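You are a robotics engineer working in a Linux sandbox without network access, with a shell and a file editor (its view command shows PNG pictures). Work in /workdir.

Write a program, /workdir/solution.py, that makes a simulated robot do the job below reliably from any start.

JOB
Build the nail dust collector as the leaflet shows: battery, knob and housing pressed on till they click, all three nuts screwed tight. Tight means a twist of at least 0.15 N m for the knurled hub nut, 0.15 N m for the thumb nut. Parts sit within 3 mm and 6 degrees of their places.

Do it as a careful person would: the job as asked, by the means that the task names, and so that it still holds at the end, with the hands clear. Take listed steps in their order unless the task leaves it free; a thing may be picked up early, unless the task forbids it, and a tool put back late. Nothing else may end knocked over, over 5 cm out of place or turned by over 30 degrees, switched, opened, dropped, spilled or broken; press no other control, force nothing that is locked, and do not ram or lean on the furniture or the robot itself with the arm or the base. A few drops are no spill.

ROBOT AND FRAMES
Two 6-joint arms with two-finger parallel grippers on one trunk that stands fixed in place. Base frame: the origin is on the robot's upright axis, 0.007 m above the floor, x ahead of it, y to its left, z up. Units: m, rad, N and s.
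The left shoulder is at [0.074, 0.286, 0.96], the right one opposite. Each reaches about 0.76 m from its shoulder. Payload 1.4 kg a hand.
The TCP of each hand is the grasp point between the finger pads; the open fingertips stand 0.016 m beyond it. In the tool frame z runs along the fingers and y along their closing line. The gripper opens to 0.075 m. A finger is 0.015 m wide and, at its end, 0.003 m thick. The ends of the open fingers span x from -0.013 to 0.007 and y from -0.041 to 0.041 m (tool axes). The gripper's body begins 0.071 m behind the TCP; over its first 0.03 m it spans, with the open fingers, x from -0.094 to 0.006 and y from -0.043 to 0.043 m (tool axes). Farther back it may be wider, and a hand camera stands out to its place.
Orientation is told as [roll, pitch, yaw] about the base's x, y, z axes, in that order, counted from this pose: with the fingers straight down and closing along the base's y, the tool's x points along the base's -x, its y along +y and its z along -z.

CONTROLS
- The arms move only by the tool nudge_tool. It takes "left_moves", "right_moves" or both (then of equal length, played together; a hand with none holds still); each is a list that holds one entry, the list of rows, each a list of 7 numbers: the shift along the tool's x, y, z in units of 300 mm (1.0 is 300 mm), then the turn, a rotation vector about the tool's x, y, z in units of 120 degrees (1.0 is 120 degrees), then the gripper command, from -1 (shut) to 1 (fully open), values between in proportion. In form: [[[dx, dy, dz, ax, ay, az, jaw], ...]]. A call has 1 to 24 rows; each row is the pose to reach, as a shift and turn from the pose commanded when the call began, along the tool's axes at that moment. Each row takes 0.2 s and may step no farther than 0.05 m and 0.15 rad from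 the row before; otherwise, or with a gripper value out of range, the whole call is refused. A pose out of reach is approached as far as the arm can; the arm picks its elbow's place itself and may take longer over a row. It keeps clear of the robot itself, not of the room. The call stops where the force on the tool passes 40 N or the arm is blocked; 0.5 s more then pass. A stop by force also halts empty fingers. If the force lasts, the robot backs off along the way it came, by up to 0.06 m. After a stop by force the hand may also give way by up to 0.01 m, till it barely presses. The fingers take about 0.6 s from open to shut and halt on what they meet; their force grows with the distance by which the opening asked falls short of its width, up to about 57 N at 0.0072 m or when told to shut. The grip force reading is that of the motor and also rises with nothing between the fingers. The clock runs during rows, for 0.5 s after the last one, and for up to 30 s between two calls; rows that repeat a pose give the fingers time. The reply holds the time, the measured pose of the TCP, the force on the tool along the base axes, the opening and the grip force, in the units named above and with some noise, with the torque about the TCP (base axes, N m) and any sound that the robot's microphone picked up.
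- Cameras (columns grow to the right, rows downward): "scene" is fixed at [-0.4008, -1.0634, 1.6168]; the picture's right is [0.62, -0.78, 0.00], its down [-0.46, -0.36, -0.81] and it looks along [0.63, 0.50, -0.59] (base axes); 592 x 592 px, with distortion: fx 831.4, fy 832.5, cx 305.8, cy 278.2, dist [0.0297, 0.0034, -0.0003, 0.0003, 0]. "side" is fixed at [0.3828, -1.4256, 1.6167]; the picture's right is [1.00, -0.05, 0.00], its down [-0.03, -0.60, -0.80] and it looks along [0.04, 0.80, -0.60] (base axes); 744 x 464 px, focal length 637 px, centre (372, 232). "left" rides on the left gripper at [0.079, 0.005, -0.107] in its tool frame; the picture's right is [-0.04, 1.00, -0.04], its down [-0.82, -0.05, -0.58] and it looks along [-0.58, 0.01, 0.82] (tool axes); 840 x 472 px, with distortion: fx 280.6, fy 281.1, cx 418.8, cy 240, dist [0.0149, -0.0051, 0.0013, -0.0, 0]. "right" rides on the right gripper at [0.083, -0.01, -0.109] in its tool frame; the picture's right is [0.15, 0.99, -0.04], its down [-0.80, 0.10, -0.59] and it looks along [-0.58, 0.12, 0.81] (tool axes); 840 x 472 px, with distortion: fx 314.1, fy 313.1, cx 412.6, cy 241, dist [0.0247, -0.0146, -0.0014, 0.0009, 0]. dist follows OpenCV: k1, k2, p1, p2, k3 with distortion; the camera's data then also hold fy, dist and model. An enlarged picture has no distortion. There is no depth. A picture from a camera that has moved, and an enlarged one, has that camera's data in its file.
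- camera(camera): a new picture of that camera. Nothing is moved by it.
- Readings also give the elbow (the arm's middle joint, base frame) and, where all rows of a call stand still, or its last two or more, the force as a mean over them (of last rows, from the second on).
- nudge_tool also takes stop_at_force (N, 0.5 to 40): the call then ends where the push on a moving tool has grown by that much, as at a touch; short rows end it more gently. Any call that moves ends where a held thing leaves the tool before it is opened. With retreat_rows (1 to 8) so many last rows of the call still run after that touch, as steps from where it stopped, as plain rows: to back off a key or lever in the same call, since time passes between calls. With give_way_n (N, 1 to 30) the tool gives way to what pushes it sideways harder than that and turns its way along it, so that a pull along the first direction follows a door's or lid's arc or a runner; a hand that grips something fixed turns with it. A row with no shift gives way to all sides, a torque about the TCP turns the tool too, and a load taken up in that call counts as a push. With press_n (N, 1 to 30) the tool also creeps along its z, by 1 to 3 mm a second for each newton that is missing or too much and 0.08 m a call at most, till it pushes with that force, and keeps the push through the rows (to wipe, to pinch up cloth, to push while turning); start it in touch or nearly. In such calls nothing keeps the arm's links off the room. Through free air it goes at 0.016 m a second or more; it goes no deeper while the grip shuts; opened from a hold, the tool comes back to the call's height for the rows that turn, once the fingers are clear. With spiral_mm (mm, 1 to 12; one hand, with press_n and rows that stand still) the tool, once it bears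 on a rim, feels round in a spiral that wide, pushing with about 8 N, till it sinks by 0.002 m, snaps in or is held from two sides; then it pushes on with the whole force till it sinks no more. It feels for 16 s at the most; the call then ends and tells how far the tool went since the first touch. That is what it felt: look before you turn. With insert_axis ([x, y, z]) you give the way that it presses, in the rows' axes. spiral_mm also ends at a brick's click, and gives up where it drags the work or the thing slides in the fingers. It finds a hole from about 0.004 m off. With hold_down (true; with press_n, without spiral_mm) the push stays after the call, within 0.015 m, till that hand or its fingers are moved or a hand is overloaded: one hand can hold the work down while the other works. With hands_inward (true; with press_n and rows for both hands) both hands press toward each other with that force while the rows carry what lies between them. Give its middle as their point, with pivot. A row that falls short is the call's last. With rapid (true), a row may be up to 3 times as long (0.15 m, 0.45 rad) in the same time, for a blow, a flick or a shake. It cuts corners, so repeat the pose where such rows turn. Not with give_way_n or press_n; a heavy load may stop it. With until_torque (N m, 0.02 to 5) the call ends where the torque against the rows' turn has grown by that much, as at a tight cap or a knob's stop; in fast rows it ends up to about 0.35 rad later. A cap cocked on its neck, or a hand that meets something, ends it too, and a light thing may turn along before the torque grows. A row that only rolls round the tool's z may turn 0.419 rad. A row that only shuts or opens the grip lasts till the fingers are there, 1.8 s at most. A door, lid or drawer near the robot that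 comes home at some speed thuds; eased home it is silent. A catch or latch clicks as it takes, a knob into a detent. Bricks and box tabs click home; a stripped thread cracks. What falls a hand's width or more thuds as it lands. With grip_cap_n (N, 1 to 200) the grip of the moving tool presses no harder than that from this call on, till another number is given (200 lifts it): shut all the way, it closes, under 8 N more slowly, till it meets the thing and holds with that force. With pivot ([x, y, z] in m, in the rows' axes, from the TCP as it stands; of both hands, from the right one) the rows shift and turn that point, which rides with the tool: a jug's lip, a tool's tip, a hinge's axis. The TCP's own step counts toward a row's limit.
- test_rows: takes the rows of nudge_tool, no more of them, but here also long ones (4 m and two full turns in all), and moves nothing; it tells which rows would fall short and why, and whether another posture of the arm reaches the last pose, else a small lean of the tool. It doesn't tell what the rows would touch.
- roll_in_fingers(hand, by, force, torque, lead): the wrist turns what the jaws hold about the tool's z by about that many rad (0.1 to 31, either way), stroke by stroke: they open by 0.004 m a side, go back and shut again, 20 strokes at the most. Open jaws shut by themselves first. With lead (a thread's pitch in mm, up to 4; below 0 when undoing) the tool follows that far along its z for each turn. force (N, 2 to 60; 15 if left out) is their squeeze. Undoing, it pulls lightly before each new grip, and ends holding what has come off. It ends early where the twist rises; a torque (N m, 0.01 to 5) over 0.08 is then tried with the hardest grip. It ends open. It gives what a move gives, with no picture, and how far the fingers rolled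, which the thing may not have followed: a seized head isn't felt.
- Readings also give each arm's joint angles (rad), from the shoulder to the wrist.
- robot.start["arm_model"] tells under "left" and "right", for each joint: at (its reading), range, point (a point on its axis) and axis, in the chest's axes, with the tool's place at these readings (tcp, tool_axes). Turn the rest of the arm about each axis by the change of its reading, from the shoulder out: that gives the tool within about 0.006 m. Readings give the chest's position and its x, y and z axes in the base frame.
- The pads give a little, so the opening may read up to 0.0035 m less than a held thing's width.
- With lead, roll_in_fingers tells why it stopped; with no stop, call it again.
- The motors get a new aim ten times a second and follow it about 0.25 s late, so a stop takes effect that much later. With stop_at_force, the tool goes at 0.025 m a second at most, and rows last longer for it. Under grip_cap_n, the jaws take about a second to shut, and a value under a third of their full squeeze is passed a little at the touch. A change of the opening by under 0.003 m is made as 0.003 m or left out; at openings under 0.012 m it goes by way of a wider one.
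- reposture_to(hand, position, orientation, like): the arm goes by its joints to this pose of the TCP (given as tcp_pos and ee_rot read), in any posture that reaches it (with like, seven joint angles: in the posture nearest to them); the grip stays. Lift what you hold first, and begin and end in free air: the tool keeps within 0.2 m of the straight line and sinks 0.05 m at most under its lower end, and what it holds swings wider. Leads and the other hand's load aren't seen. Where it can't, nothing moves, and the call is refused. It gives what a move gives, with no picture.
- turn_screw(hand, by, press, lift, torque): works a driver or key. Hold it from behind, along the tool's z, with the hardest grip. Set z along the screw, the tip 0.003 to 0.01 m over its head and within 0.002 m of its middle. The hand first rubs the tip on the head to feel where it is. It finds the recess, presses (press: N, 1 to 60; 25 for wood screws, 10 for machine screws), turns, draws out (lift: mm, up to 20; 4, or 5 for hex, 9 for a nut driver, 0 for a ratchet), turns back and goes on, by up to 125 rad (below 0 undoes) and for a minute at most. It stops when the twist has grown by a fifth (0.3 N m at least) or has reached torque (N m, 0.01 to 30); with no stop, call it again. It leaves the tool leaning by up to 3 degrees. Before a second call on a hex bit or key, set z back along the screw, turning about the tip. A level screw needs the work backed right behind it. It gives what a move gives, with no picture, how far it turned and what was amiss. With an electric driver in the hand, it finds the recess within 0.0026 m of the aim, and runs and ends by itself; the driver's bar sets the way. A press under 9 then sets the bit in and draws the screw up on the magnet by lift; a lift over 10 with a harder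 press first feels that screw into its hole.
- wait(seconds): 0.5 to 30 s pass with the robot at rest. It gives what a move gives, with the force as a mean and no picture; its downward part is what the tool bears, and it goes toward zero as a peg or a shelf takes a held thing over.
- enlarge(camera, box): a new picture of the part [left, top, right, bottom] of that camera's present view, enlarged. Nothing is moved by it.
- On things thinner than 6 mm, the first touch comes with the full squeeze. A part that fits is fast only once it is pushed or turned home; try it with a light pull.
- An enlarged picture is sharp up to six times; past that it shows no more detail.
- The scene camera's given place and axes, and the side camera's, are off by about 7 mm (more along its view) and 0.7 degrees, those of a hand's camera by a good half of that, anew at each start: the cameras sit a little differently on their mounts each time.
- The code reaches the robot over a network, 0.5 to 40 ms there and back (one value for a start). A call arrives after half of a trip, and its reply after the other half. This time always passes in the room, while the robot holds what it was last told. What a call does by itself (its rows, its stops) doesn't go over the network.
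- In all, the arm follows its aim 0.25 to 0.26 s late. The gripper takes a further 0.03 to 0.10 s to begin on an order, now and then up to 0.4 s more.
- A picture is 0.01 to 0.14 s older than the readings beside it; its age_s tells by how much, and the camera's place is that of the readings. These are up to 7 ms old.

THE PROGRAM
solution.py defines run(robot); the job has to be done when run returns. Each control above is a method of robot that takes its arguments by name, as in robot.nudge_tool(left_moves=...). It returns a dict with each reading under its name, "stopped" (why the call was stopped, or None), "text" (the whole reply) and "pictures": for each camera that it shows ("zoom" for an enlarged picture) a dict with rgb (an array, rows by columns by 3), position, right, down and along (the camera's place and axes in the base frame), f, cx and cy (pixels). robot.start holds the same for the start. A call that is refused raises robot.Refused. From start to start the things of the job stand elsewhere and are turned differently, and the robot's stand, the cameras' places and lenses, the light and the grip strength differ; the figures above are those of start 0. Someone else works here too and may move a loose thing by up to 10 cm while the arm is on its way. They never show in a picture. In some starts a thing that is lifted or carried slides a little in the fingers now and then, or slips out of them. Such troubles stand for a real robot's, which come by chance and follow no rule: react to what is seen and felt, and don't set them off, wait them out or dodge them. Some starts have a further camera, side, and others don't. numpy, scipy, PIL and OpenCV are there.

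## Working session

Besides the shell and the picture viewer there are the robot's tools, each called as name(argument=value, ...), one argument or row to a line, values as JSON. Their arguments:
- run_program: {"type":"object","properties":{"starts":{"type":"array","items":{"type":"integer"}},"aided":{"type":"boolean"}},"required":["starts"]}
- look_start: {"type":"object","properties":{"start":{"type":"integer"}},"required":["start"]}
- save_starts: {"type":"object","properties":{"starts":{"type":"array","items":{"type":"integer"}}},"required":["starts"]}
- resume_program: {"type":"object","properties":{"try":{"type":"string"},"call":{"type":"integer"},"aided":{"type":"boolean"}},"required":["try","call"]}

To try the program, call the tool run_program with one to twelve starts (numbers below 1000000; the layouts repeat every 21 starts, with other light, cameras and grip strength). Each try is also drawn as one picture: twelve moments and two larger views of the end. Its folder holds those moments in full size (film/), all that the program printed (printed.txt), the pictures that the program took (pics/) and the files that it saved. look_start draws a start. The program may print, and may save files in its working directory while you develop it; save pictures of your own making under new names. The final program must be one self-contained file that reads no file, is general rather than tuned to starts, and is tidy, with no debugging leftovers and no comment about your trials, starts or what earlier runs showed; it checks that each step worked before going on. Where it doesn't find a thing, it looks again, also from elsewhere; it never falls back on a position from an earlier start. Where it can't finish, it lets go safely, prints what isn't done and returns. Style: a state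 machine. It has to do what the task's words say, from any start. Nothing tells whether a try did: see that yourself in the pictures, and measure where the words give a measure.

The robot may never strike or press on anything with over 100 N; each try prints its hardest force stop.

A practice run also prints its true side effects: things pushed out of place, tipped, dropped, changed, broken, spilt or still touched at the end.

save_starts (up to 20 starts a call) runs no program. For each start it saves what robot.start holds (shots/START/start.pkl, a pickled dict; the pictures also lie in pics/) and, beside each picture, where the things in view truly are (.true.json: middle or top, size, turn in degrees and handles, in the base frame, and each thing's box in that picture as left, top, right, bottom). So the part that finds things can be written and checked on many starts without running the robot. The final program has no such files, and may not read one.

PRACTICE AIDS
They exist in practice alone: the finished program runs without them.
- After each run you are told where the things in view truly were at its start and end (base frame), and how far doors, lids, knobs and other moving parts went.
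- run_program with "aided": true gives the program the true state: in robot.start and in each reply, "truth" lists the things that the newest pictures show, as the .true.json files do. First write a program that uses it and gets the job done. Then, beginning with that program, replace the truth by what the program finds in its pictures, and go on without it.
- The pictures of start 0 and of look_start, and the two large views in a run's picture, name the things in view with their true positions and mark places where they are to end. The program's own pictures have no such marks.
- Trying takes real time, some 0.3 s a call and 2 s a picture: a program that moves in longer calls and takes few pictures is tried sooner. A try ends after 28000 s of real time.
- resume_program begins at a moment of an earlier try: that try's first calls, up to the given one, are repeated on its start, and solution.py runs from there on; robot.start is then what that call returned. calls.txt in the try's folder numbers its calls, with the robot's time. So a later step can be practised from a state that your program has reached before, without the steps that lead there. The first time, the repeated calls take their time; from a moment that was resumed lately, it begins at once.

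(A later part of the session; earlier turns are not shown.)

```bash
cd /workdir; f() { grep -v "sight.* ok\|approach\|TEXT\|servo\| at \|carry\|grip_cap\|^ \|^$\|Traceb" runs/$1/my.txt | cut -c1-210; }; f 010_start4; echo; f 010_start13 | head -8
```

```text
[10 p6 9s] ===== damper 0.6281416368707764 0.0 0.20503830909729004
[19 p10 16s] cap 1 0.0089 17.9
[20 p10 18s] cap 1 0.0078
[21 p10 18s] cap 2 0.0078 35.3
[22 p10 19s] cap 2 0.0078
[23 p10 20s] cap 3 0.0078 35.5
[24 p10 21s] cap 3 0.0078
[25 p10 21s] cap 5 0.0078 35.3
[26 p10 22s] cap 5 0.0078
[27 p10 23s] cap 8 0.0078 34.9
[28 p10 24s] cap 8 0.0078
[29 p10 24s] cap 2 0.0078 35.5
[30 p10 25s] cap 2 0.0078
[30 p10 25s] width 0.0078 0.012914864385328548 34.8
[33 p12 26s] in hand [ 0.9 -1.5 -1.4 60.9 13.2 11.8] 0.0078
[35 p13 28s]     sight right damper NO 0.49 sh 0.45 su 1 [0. 0. 0. 0. 0. 0.] err [10.2  6.5 -0.7] 3
[37 p14 29s]     sight right damper NO 0.49 sh 0.45 su 1 [0. 0. 0. 0. 0. 0.] err [11.4  6.8 -0.9] 3
[38 p14 30s]    CALL nudge_tool {'stop_at_force': 5} | stopped in row 5 (right hand): the force on the tool changed by as much as was asked; the commanded pose now lies on the row's line, as far along as the to
[39 p15 30s] down misfit [ 0.  19.5 38.5] true rel [-69.  -40.7  18.4] 33.6 69.0 3 ch [0.467, -0.175, 0.754] -81.0 F [1.2 0.3 0.6] lag [-0.   0.  -0.  -1.   0.7  1.7]
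[40 p15 32s]    CALL nudge_tool {'stop_at_force': 5} | stopped in row 2 (right hand): the force on the tool changed by as much as was asked; the commanded pose now lies on the row's line, as far along as the to
[41 p16 32s] down misfit [ 0.2 19.  60.1] true rel [-69.1 -40.7  18.4] 33.6 69.0 3 ch [0.467, -0.175, 0.754] -81.0 F [1.2 0.7 0.8] lag [-0.  -0.  -0.   0.1  0.9  0.1]
[44 p17 34s]     sight right damper NO 0.37 sh 0.94 su 39 [0. 0. 0. 0. 0. 0.] err [13.   1.1 16.2] 90
[44 p17 34s] left misfit [ 1.4 18.4 55.2] true rel [-76.7 -40.5  -3.3] 9.8 23.0 90 ch [0.467, -0.175, 0.754] -81.0 F [ 2.2  1.4 -1. ] lag [ 0.4 -1.   1.5 -5.3  1.5 -1.4]
[44 p17 34s] ===== damper 0.6893990481364907 7.0 0.12389254570007324
[53 p21 41s] cap 1.5 0.0104 5.1
[54 p21 41s] cap 1.5 0.0104
[54 p21 41s] width 0.0104 0.012914339289969662 5.3
[57 p23 42s] in hand [ -0.8  -0.   -0.4 -11.   29.3 -70.2] 0.0104
[68 p28 50s]    CALL nudge_tool {'stop_at_force': 5} | None {}
[69 p29 50s] down misfit [ 1.4 16.9 11.9] true rel [12.5 37.5 19.5] 34.7 -62.0 3 ch [0.467, -0.175, 0.754] -81.0 F [0.  0.7 0.4] lag [  0.4  -1.    0.2 -14.1   1.    1.4]
[70 p29 52s]    CALL nudge_tool {'stop_at_force': 5} | stopped in row 4 (right hand): the force on the tool changed by as much as was asked; the commanded pose now lies on the row's line, as far along as the to
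[71 p30 52s] down misfit [ 1.6 15.7  9.9] true rel [12.5 37.5 17.3] 33.6 -62.0 3 ch [0.467, -0.175, 0.754] -81.0 F [1.3 0.2 0.8] lag [ 0.2 -0.   0.  -0.3 -0.9  0.5]
[74 p31 54s]     sight right damper NO 0.24 sh 0.94 su 41 [0. 0. 0. 0. 0. 0.] err [21.2  5.3 11.9] 90
[74 p31 54s] left misfit [ 1.9 15.3 15.1] true rel [ 4.  32.2 -3.2] 9.7 -91.0 90 ch [0.467, -0.175, 0.754] -81.0 F [ 0.4 -0.3 -0.9] lag [ 0.3  0.1  2.6  5.9 -3.9 -0.4]
[74 p31 54s] ===== damper 0.7950422145994083 7.0 0.08675694465637207
[83 p35 61s] cap 3 0.011 3.1
[84 p35 62s] cap 3 0.011
[84 p35 62s] width 0.011 0.012932460793767484 3.5
[87 p37 63s] in hand [-0.2  0.1  0.3 18.1 55.3 43. ] 0.011
[103 p44 72s]    CALL nudge_tool {'stop_at_force': 5} | stopped in row 3 (right hand): the force on the tool changed by as much as was asked; the commanded pose now lies on the row's line, as far along as the t
[104 p45 72s] down misfit [ 0.1 20.7  5.6] true rel [-66.9  37.   22.9] 38.1 -41.0 2 ch [0.467, -0.175, 0.754] -81.0 F [1.1 1.6 0.2] lag [ 0.   0.2  0.2 -0.3 -0.9  0.5]
[105 p45 74s]    CALL nudge_tool {'stop_at_force': 5} | stopped in row 5 (right hand): the force on the tool changed by as much as was asked; the commanded pose now lies on the row's line, as far along as the t
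[106 p46 74s] down misfit [ 0.9 17.   3.2] true rel [-67.8  38.3  18.5] 34.8 -41.0 2 ch [0.467, -0.175, 0.754] -81.0 F [-2.6 -1.1  0.8] lag [ 0.1 -0.   0.2 -0.6  0.2 -0.2]
[109 p47 76s] left misfit [  2.2   7.5 208.3] true rel [-67.2  34.9  13.1] 24.0 -53.0 55 ch [0.467, -0.175, 0.754] -81.0 F [-0.5  0.   0.2] lag [ 1.1  0.6  1.7  0.1 -1.5 -0.6]
[109 p47 76s] ===== damper 4.421968888241031 35.0 0.029430150985717773
[118 p51 84s] cap 1.5 0.0108 5.1
[119 p51 85s] cap 1.5 0.0108
[119 p51 85s] width 0.0108 0.012855547881533641 5.8
[120 p52 85s]     sight right damper NO 0.41 sh 0.71 su 1 [0. 0. 0. 0. 0. 0.] err [ 3.6  6.8 -4.5] 0
[122 p53 86s]     sight right damper NO 0.44 sh 0.71 su 1 [0. 0. 0. 0. 0. 0.] err [ 2.7  7.8 -3.6] 0
[122 p53 86s] in hand [ 1.2  0.3 -0.4 -1.7  8.  -1.5] 0.0108
[129 p56 93s]    CALL nudge_tool {'stop_at_force': 5} | None {}
[130 p57 93s] down misfit [ 2.2 16.2 13.4] true rel [ 13.3 -40.5  15.2] 31.4 87.0 3 ch [0.467, -0.175, 0.754] -81.0 F [-1.1  0.7  1.1] lag [ 0.9  0.3  1.   4.  -3.4  4.5]
[131 p57 96s]    CALL nudge_tool {'stop_at_force': 5} | None {}
[132 p58 96s] down misfit [ 1.6  0.4 59.9] true rel [ 12.2 -40.3  -2.2] 14.1 88.0 3 ch [0.467, -0.175, 0.754] -81.0 F [-1.9 -0.8  1.8] lag [ 0.9 -0.1  2.1 -2.  -3.9 -0.7]
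[135 p59 98s] left misfit [ 1.3 -1.8 31.1] true rel [ 12.2 -40.3  -4.3] 11.9 88.0 0 ch [0.467, -0.175, 0.754] -81.0 F [-1.3  1.  -1.8] lag [ 0.5 -0.6  3.  -2.4 -3.  -1. ]
[135 p59 98s] ===== motor 0.39119240142036577 0.0 0.07114148139953613
[144 p63 104s] width 0.0312 0.03140929957567223 59.4
[147 p65 105s] in hand [ 0.1  0.  -0.8 -0.3  0.4  2.6] 0.0312
[160 p71 114s]    CALL nudge_tool {'stop_at_force': 5} | stopped in row 4 (right hand): the force on the tool changed by as much as was asked; the commanded pose now lies on the row's line, as far along as the 
[161 p72 114s] down misfit [  1.   11.2 175.3] true rel [-28.2  -5.4  36.8] 26.0 -170.0 12 ch [0.467, -0.175, 0.754] -81.0 F [-2.5 -0.4  0.6] lag [0.3 0.1 0.  0.4 0.5 0.2]
[162 p72 116s]    CALL nudge_tool {'stop_at_force': 5} | stopped in row 4 (right hand): the force on the tool changed by as much as was asked; the commanded pose now lies on the row's line, as far along as the 
[163 p73 116s] down misfit [  1.2  10.2 227. ] true rel [-27.3  -6.6  35.7] 22.7 -171.0 13 ch [0.467, -0.175, 0.754] -81.0 F [2.5 0.4 1.3] lag [0.3 0.  0.1 0.3 0.2 0.7]
[166 p74 118s] left misfit [  1.2  10.8 228.7] true rel [-27.1  -5.5  35.7] 22.7 -171.0 13 ch [0.467, -0.175, 0.754] -81.0 F [-0.2 -0.7 -1. ] lag [-0.4  0.4  1.9  0.2  4.3  0.4]
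[166 p74 118s] ===== impeller 1.2664659890516452 -14.0 0.0543363094329834
[175 p78 126s] width 0.0283 0.029614596858593474 58.8
[178 p80 127s] in hand [ -2.5  -0.   -0.8  36.    4.8 -49.4] 0.0283
<run_path>.Setback: the right arm has no clear path
[180 p80 130s] ===== hub nut 0.7933414716158836 -7.0 0.043813228607177734
[189 p84 137s] width 0.0181 0.020357814199966347 59.0
[192 p86 138s] in hand [-0.9 -0.  -1.   6.6 37.5 -1.2] 0.0181
[194 p87 140s]     sight right hub nut NO 0.42 sh 0.68 su 0 [0. 0. 0. 0. 0. 0.] err [10.   8.3 -1.9] 15
[196 p88 141s]     sight right hub nut NO 0.35 sh 0.68 su 0 [0. 0. 0. 0. 0. 0.] err [ 9.1  9.3 -1.3] 15
[197 p88 143s]    CALL nudge_tool {'stop_at_force': 5} | None {}
[198 p89 143s]     sight right hub nut NO 0.40 sh 0.68 su 2 [0. 0. 0. 0. 0. 0.] err [ 9.3  9.3 -1.6] 15
[198 p89 143s] down misfit [1.3 5.7 5. ] true rel [-26.2 -13.4  60.6] 72.5 119.0 15 ch [0.467, -0.175, 0.754] -81.0 F [-0.2  0.2  0.2] lag [-1.   0.2 -0.4 -4.7  4.8 -0.9]
[199 p89 144s]    CALL nudge_tool {'stop_at_force': 5} | stopped in row 3 (right hand): the force on the tool changed by as much as was asked; the commanded pose now lies on the row's line, as far along as the 
[200 p90 144s]     sight right hub nut NO 0.42 sh 0.67 su 1 [0. 0. 0. 0. 0. 0.] err [ 9.8  9.6 -0.8] 13
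[200 p90 144s] down misfit [0.2 4.3 4. ] true rel [-27.1 -12.1  58.4] 71.4 120.0 13 ch [0.467, -0.175, 0.754] -81.0 F [ 0.  -0.7  0.2] lag [-0.1 -0.1  0.2  0.6  0.4  0.6]
[201 p90 204s]    CALL roll_in_fingers {'hand': 'right', 'by': 6.3, 'force': 20, 'torque': 0.2, 'lead': 1.0} | None {'fingers rolled': 4.084, 'strokes': 3}
[202 p91 204s]     sight right motor NO 0.18 sh 0.56 su 23 [0. 0. 0. 0. 0. 0.] err [ 8.2 15.8  9.6] 10
[202 p91 204s]     sight right hub nut NO 0.50 sh 0.66 su 78 [0. 0. 0. 0. 0. 0.] err [-3.5  8.6  7.2] 10
[202 p91 204s] rolled misfit [  5.8   3.1 106.4] true rel [-23.1  -0.7  47.6] 60.6 -121.0 10 ch [0.467, -0.175, 0.754] -81.0 F [-0.6  0.5 -0.1] lag [ 0.2  0.1 -0.1  0.2  0.2  1.5]
[203 p91 211s]    CALL roll_in_fingers {'hand': 'right', 'by': 6.3, 'force': 20, 'torque': 0.2, 'lead': 1.0} | the jaws are shut, and hold nothing {'fingers rolled': 0.0, 'strokes': 0}
[204 p92 211s]     sight right motor NO 0.17 sh 0.57 su 23 [0. 0. 0. 0. 0. 0.] err [ 8.4 16.6  9.7] 10
[204 p92 211s]     sight right hub nut NO 0.42 sh 0.44 su 15 [0. 0. 0. 0. 0. 0.] err [-0.2 11.1  9.7] 10
[204 p92 211s] rolled misfit [ 2.7  4.5 91.1] true rel [-23.1  -0.7  47.6] 60.5 -120.0 10 ch [0.467, -0.175, 0.754] -81.0 F [ 1.3 -0.5  1.5] lag [-0.2 -0.3  0.2 -1.   0.3  0.4]
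[207 p93 213s]     sight right motor NO 0.18 sh 0.60 su 35 [0. 0. 0. 0. 0. 0.] err [ 8.6 16.2  9.7] 10
[207 p93 213s] left misfit [  5.1  -3.4 365.9] true rel [-23.1  -0.7  47.6] 60.6 -121.0 10 ch [0.467, -0.175, 0.754] -81.0 F [ 0.1 -0.4 -1.7] lag [ 2.2  0.7  2.7 -0.9 -9.   1.9]

[10 p6 8s] ===== damper 0.7911548657391754 0.0 0.22306561470031738
[12 p7 10s]     sight right damper NO 0.00 sh 0.00 su 0 [0. 0. 0. 0. 0. 0.] err [ 0.   0.  -0.6] 0
<run_path>.Setback: lost
[13 p7 11s] ===== damper 0.8753797083475052 7.0 0.2395920753479004
[15 p8 12s]     sight right damper NO 0.00 sh 0.00 su 0 [0. 0. 0. 0. 0. 0.] err [ 0.   0.  -0.6] 0
<run_path>.Setback: lost
[16 p8 13s] ===== damper 1.313484776961794 14.0 0.1708076000213623
[18 p9 14s]     sight right damper NO 0.00 sh 0.00 su 0 [0. 0. 0. 0. 0. 0.] err [ 0.   0.  -0.6] 0
```

```bash
cd /workdir && f() { grep -v "sight.* ok\|approach\|TEXT\|servo\| at \|carry\|grip_cap\|^ \|^$\|Traceb" runs/$1/my.txt | cut -c1-210; }; f 010_start12; echo; f 010_start19 | tail -22; grep TEXT runs/010_start12/my.txt | tail -1
```

```text
[10 p6 11s] ===== housing 2.499883930585859 21.0 0.04846072196960449
[19 p10 18s] width 0.007 0.003966305179772009 58.8
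[22 p12 19s] in hand [ 0.1  0.9 -1.   0.2  8.4  7.9] 0.0032
[37 p19 30s]    CALL nudge_tool {'stop_at_force': 5} | None {}
[38 p20 30s] down misfit [0.8 4.  1.5] true rel [-28.5   0.7  37.5] 14.2 -106.0 0 ch [0.506, -0.332, 0.764] -105.0 F [ 0.   0.  -1.4] lag [  2.4   1.    0.5   4.1 -11.8  -0.3]
[39 p20 31s]    CALL nudge_tool {'stop_at_force': 5} | stopped in row 2 (right hand): the force on the tool changed by as much as was asked; the commanded pose now lies on the row's line, as far along as the to
[40 p21 31s] down misfit [0.9 2.9 2.2] true rel [-28.2  -0.2  36.4] 13.2 -106.0 1 ch [0.506, -0.332, 0.764] -105.0 F [ 0.4 -0.1  0.8] lag [ 0.1  0.4 -0.2  0.7  0.   0.7]
[41 p21 34s]    CALL nudge_tool {'press_n': 10} | None {}
[42 p22 34s] pressed misfit [ 0.6  1.6 15.5] true rel [-28.2  -0.2  36.4] 12.1 -106.0 1 ch [0.506, -0.332, 0.764] -105.0 F [-1.8 -0.1  9.2] lag [ 0.1  0.1 -0.   1.2  0.5 -0.1]
[43 p22 36s]    CALL nudge_tool {'press_n': 18} | None {}
[44 p23 36s] pressed misfit [ 0.7  1.4 16.2] true rel [-28.2  -0.2  36.4] 12.1 -106.0 1 ch [0.506, -0.332, 0.764] -105.0 F [-2.8 -0.2 15.7] lag [ 0.   0.   0.1  0.4 -0.4 -1. ]
[45 p23 39s]    CALL nudge_tool {'press_n': 28} | None {}
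[46 p24 39s] pressed misfit [ 1.2  0.6 16.9] true rel [-28.2  -0.2  36.4] 12.1 -106.0 1 ch [0.506, -0.332, 0.764] -105.0 F [-2.4 -0.6 27.2] lag [0.3 0.5 0.1 0.1 0.9 0.3]
[47 p24 40s] ease [-3.9 -0.6 22.6] [-0.4  0.1  2.  -1.1  4.1 -0.6]
[48 p24 40s] ease [-4.9 -0.7 15.7] [-0.7  0.   4.6 -1.1  4.1 -0.6]
[49 p24 41s] ease [-5.  -0.5 11.6] [-0.8  0.   7.1 -1.1  4.1 -0.6]
[50 p24 42s] ease [ 1.3 -0.8  6.6] [-0.7  0.1  9.2 -0.8  5.  -1.3]
[51 p24 43s] ease [-2.4  0.1  1. ] [-0.9  0.2 10.8 -0.8  5.  -0.3]
[54 p25 44s] left misfit [0.5 3.  7.4] true rel [-27.5   1.   36.4] 13.1 -106.0 0 ch [0.506, -0.332, 0.764] -105.0 F [-0.1 -0.2  0.1] lag [-0.8  1.  12.6  4.5  3.7  1.1]
[54 p25 44s] ===== filter 0.4422408608352426 7.0 0.03134512901306152
[64 p29 53s] width 0.002 0.002969645460921513 58.6
[67 p31 54s] in hand [ 0.3  0.1  0.4  2.8 -3.5  3.1] 0.002
[83 p38 66s]    CALL nudge_tool {'stop_at_force': 5} | stopped in row 5 (right hand): the force on the tool changed by as much as was asked; the commanded pose now lies on the row's line, as far along as the to
[84 p39 66s] down misfit [ 0.2  5.6 13.3] true rel [-27.7   2.   72.8] 80.9 -105.0 1 ch [0.506, -0.332, 0.764] -105.0 F [1.2 0.9 0. ] lag [ 0.1 -0.  -0.3  0.7  1.  -0.1]
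[85 p39 67s]    CALL nudge_tool {'stop_at_force': 5} | None {}
[86 p40 67s] down misfit [ 0.4  3.5 13.4] true rel [-28.5   0.7  69.7] 78.8 -105.0 0 ch [0.506, -0.332, 0.764] -105.0 F [ 0.1 -0.9 -0.2] lag [ 0.2 -1.3 -1.9  0.8  2.4 -2.2]
[89 p41 69s] left misfit [ 1.   2.3 12.7] true rel [-28.5   0.7  66.7] 76.8 -105.0 0 ch [0.506, -0.332, 0.764] -105.0 F [-1.5 -0.1 -0.7] lag [-0.7 -1.5  2.2  1.5 -0.5 -2.8]
[89 p41 69s] ===== grille 3.3524064448088495 28.0 0.01050877571105957
[98 p45 77s] width 0.0583 0.059362747664576325 59.3
[101 p47 78s] in hand [-0.3  0.  -1.5 -2.8  4.9 -1.9] 0.0583
[104 p48 84s]     sight right chassis NO 0.00 sh 0.00 su 0 [0. 0. 0. 0. 0. 0.] err [-3.7  1.2 -0.7] 0
[106 p49 85s]     sight right chassis NO 0.00 sh 0.00 su 0 [0. 0. 0. 0. 0. 0.] err [-3.4  0.8 -0.4] 0
[108 p50 86s]     sight right chassis NO 0.00 sh 0.00 su 0 [0. 0. 0. 0. 0. 0.] err [-3.3  0.9 -0.4] 0
[110 p51 87s]     sight right chassis NO 0.00 sh 0.00 su 0 [0. 0. 0. 0. 0. 0.] err [-3.3  1.  -0.4] 0
[112 p52 88s]     sight right chassis NO 0.00 sh 0.00 su 0 [0. 0. 0. 0. 0. 0.] err [-3.3  1.1 -0.4] 0
[113 p52 89s]    CALL nudge_tool {'stop_at_force': 5} | None {}
[114 p53 89s]     sight right chassis NO 0.94 sh 0.03 su 1 [0. 0. 0. 0. 0. 0.] err [-3.3  1.1 -0.4] 0
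[114 p53 89s] down misfit [ 1.2 14.1  2.4] true rel [-28.7   1.7  87.9] 101.0 75.0 0 ch [0.506, -0.332, 0.764] -105.0 F [ 0.1 -0.3  0.2] lag [-0.3 -0.9 -0.8 -2.   6.3 -1.1]
[115 p53 92s]    CALL nudge_tool {'stop_at_force': 5} | None {}
[116 p54 92s]     sight right chassis NO 0.92 sh 0.05 su 0 [0. 0. 0. 0. 0. 0.] err [-3.4  1.3 -0.4] 0
[116 p54 92s] down misfit [1.1 2.  4.4] true rel [-28.7   1.7  75.7] 87.9 75.0 0 ch [0.506, -0.332, 0.764] -105.0 F [-0.2  0.4  0.8] lag [-0.  -0.7 -1.8 -2.1  4.8 -0.1]
[119 p55 94s]     sight right chassis NO 0.41 sh 0.03 su 16 [0. 0. 0. 0. 0. 0.] err [-3.5  1.2 -0.4] 0
[119 p55 94s] left misfit [0.7 1.4 3.7] true rel [-28.7   1.7  73.7] 86.8 75.0 0 ch [0.506, -0.332, 0.764] -105.0 F [ 1.   0.5 -2.1] lag [-1.3  0.7  0.3 -2.4  2.5  2.5]
[119 p55 94s] ===== thumb nut 1.9121845854122843 21.0 0.10149240493774414
[129 p59 104s] width 0.0206 0.022781247323326956 59.1
[132 p61 105s] in hand [ 0.3  0.  -0.5 -1.1  4.3 -1.8] 0.0206
[134 p62 109s]     sight right chassis NO 0.00 sh 0.00 su 0 [0. 0. 0. 0. 0. 0.] err [-3.7  1.2 -0.3] 0
[134 p62 109s]     sight right housing NO 0.56 sh 0.03 su 1 [0. 0. 0. 0. 0. 0.] err [-3.9  2.6  0.4] 0
[136 p63 110s]     sight right chassis NO 0.00 sh 0.00 su 0 [0. 0. 0. 0. 0. 0.] err [-3.7  1.2 -0.3] 0
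[136 p63 110s]     sight right housing NO 0.31 sh 0.07 su 20 [0. 0. 0. 0. 0. 0.] err [-3.9  2.6  0.4] 0
[138 p64 111s]     sight right chassis NO 0.00 sh 0.00 su 0 [0. 0. 0. 0. 0. 0.] err [-3.7  1.2 -0.3] 0
[138 p64 111s]     sight right housing NO 0.30 sh 0.08 su 18 [0. 0. 0. 0. 0. 0.] err [-3.9  2.6  0.4] 0
[139 p64 112s]    CALL nudge_tool {'stop_at_force': 5} | stopped in row 4 (right hand): the force on the tool changed by as much as was asked; the commanded pose now lies on the row's line, as far along as the 
[140 p65 112s]     sight right chassis NO 0.00 sh 0.00 su 0 [0. 0. 0. 0. 0. 0.] err [-3.7  1.2 -0.3] 0
[140 p65 112s]     sight right housing NO 0.33 sh 0.07 su 16 [0. 0. 0. 0. 0. 0.] err [-3.9  2.6  0.4] 0
[140 p65 112s] down misfit [ 1.7 12.4  9.6] true rel [-25.7  72.6  86.9] 103.0 -30.0 1 ch [0.506, -0.332, 0.764] -105.0 F [-1.3 -0.1  0.1] lag [ 0.   0.  -0.   0.3 -0.7 -0.6]
[141 p65 114s]    CALL nudge_tool {'stop_at_force': 5} | stopped in row 4 (right hand): the force on the tool changed by as much as was asked; the commanded pose now lies on the row's line, as far along as the 
[142 p66 114s]     sight right chassis NO 0.00 sh 0.00 su 0 [0. 0. 0. 0. 0. 0.] err [-3.7  1.2 -0.3] 0
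[142 p66 114s]     sight right housing NO 0.32 sh 0.07 su 15 [0. 0. 0. 0. 0. 0.] err [-4.9  2.6  0.3] 1
[142 p66 114s] down misfit [ 3.4 11.4 14.6] true rel [-26.   73.6  85.9] 101.0 -30.0 1 ch [0.506, -0.332, 0.764] -105.0 F [ 2.1 -0.4  3.3] lag [ 0.3 -0.  -0.2  0.4  0.1  0.2]
[143 p66 210s]    CALL roll_in_fingers {'hand': 'right', 'by': 6.3, 'force': 20, 'torque': 0.2, 'lead': 1.0} | the grip shut on nothing {'fingers rolled': 3.962, 'strokes': 5}
[144 p67 210s]     sight right chassis NO 0.99 sh 0.03 su 1 [0. 0. 0. 0. 0. 0.] err [-3.7  1.2 -0.3] 0
[144 p67 210s]     sight right housing NO 0.20 sh 0.14 su 16 [0. 0. 0. 0. 0. 0.] err [-9.9  3.6 -2.7] 4
[144 p67 210s]     sight right thumb nut NO 0.21 sh 0.74 su 23 [0. 0. 0. 0. 0. 0.] err [-13.6   3.4  20.7] 4
[144 p67 210s] rolled misfit [  4.8  26.9 559.9] true rel [-29.3  82.1  78.8] 92.9 83.0 4 ch [0.506, -0.332, 0.764] -105.0 F [ 1.4 -0.5  0.4] lag [ 0.1  0.1  0.2 -0.3  0.2  0.7]
[147 p68 212s]     sight right chassis NO 0.87 sh 0.06 su 15 [0. 0. 0. 0. 0. 0.] err [-3.7  1.2 -0.3] 0
[147 p68 212s]     sight right housing NO 0.28 sh 0.12 su 19 [0. 0. 0. 0. 0. 0.] err [-9.9  3.6 -2.7] 4
[147 p68 212s]     sight right thumb nut NO 0.28 sh 1.00 su 40 [0. 0. 0. 0. 0. 0.] err [-13.5   3.5  21.2] 4
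[147 p68 212s] left misfit [  5.   27.4 559.5] true rel [-29.3  82.1  78.8] 92.9 83.0 4 ch [0.506, -0.332, 0.764] -105.0 F [-0.6  0.5 -1.6] lag [ 0.6 -0.3  2.3 -0.4 -0.5 -0. ]

[99 p44 80s] width 0.0205 0.021804387399929015 58.6
[102 p46 81s] in hand [ -1.4   0.   -0.5 -34.   -6.2 -54.3] 0.0205
[104 p47 85s]     sight right chassis NO 0.70 sh 0.11 su 8 [0. 0. 0. 0. 0. 0.] err [ 0.   3.1 -0.1] 0
[108 p49 87s]     sight right chassis NO 0.73 sh 0.10 su 3 [0. 0. 0. 0. 0. 0.] err [-1.1  2.7  0.9] 0
[110 p50 88s]     sight right chassis NO 0.71 sh 0.11 su 1 [0. 0. 0. 0. 0. 0.] err [-1.   2.3  1. ] 0
[112 p51 89s]     sight right chassis NO 0.73 sh 0.10 su 1 [0. 0. 0. 0. 0. 0.] err [-0.9  2.3  1.1] 0
[114 p52 90s]     sight right chassis NO 0.74 sh 0.10 su 2 [0. 0. 0. 0. 0. 0.] err [-0.9  2.1  1.2] 0
[116 p53 91s]     sight right chassis NO 0.73 sh 0.11 su 2 [0. 0. 0. 0. 0. 0.] err [-0.8  2.   1.2] 0
[118 p53 93s]    CALL nudge_tool {'stop_at_force': 5} | stopped in row 4 (right hand): the force on the tool changed by as much as was asked; the commanded pose now lies on the row's line, as far along as the t
[119 p54 93s]     sight right chassis NO 0.70 sh 0.11 su 1 [0. 0. 0. 0. 0. 0.] err [-0.7  2.   1.2] 0
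[119 p54 93s] down misfit [ 1.2 11.9  2.5] true rel [-30.3 -70.7  87.1] 103.0 157.0 0 ch [0.507, -0.207, 0.752] -93.0 F [-0.6  0.6  0.3] lag [-0.4 -0.3 -0.4 -0.8 -0.6 -0.4]
[120 p54 95s]    CALL nudge_tool {'stop_at_force': 5} | stopped in row 3 (right hand): the force on the tool changed by as much as was asked; the commanded pose now lies on the row's line, as far along as the t
[121 p55 95s]     sight right chassis NO 0.71 sh 0.11 su 3 [0. 0. 0. 0. 0. 0.] err [-0.4  1.9  1.3] 0
[121 p55 95s] down misfit [ 2.1 10.3  1.7] true rel [-29.2 -71.7  84.9] 100.9 157.0 0 ch [0.507, -0.207, 0.752] -93.0 F [ 0.8  0.5 -0.2] lag [ 0.1 -0.3 -0.4 -1.4 -1.  -0.1]
[122 p55 124s]    CALL roll_in_fingers {'hand': 'right', 'by': 6.3, 'force': 20, 'torque': 0.2, 'lead': 1.0} | None {'fingers rolled': 6.301, 'strokes': 4}
[123 p56 124s]     sight right chassis NO 0.73 sh 0.11 su 4 [0. 0. 0. 0. 0. 0.] err [-0.1  1.8  1.4] 0
[123 p56 124s] rolled misfit [2.5 7.5 3.5] true rel [-30.3 -70.7  81.8] 97.7 154.0 0 ch [0.507, -0.207, 0.752] -93.0 F [ 0.6 -0.2 -0.6] lag [-0.   0.1 -0.1 -0.9  0.2 -0.1]
[124 p56 143s]    CALL roll_in_fingers {'hand': 'right', 'by': 6.3, 'force': 20, 'torque': 0.2, 'lead': 1.0} | the grip shut on nothing {'fingers rolled': 1.082, 'strokes': 2}
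[125 p57 143s]     sight right thumb nut NO 0.25 sh 0.60 su 16 [0. 0. 0. 0. 0. 0.] err [-2.5 12.1 13. ] 0
[125 p57 143s] rolled misfit [ 13.1  21.1 812.5] true rel [-29.3 -70.7  81.8] 97.7 31.0 0 ch [0.507, -0.207, 0.752] -93.0 F [-1.1 -0.5  0.1] lag [ 0.1  0.5 -0.2  0.6 -1.8  0.6]
[128 p58 145s]     sight right thumb nut NO 0.28 sh 0.86 su 20 [0. 0. 0. 0. 0. 0.] err [-0.6 14.4 14.6] 0
[128 p58 145s] left misfit [ 15.1  23.3 829.2] true rel [-28.2 -70.6  81.8] 97.7 32.0 0 ch [0.507, -0.207, 0.752] -93.0 F [-1.6  0.2 -1. ] lag [ 0.7 -0.3  0.3 -4.3 -2.8 -0.4]
[143 p66 210s] TEXT time: 210.4 / right_tcp_pos: [0.574, -0.3228, 0.8739] / right_ee_rot: [0.385, -0.019, -1.604] / right_contact_force: [1.4, -0.5, 0.4] / right_mean force: [0.45, -0.08, -0.11] / right_ft_torque: [0.0, -0.02, 0.0] / right_gripper_width: 0.0 / right_grip_force: 41.3 / right_joint angles: [-0.136, 0.672, 0.0, 1.419, 0.667, 1.55, 1.468] / right_elbow: [0.2429, -0.3251, 1.1669] / fingers rolled: 3.962 / strokes: 5 / stopped: the grip shut on nothing
```

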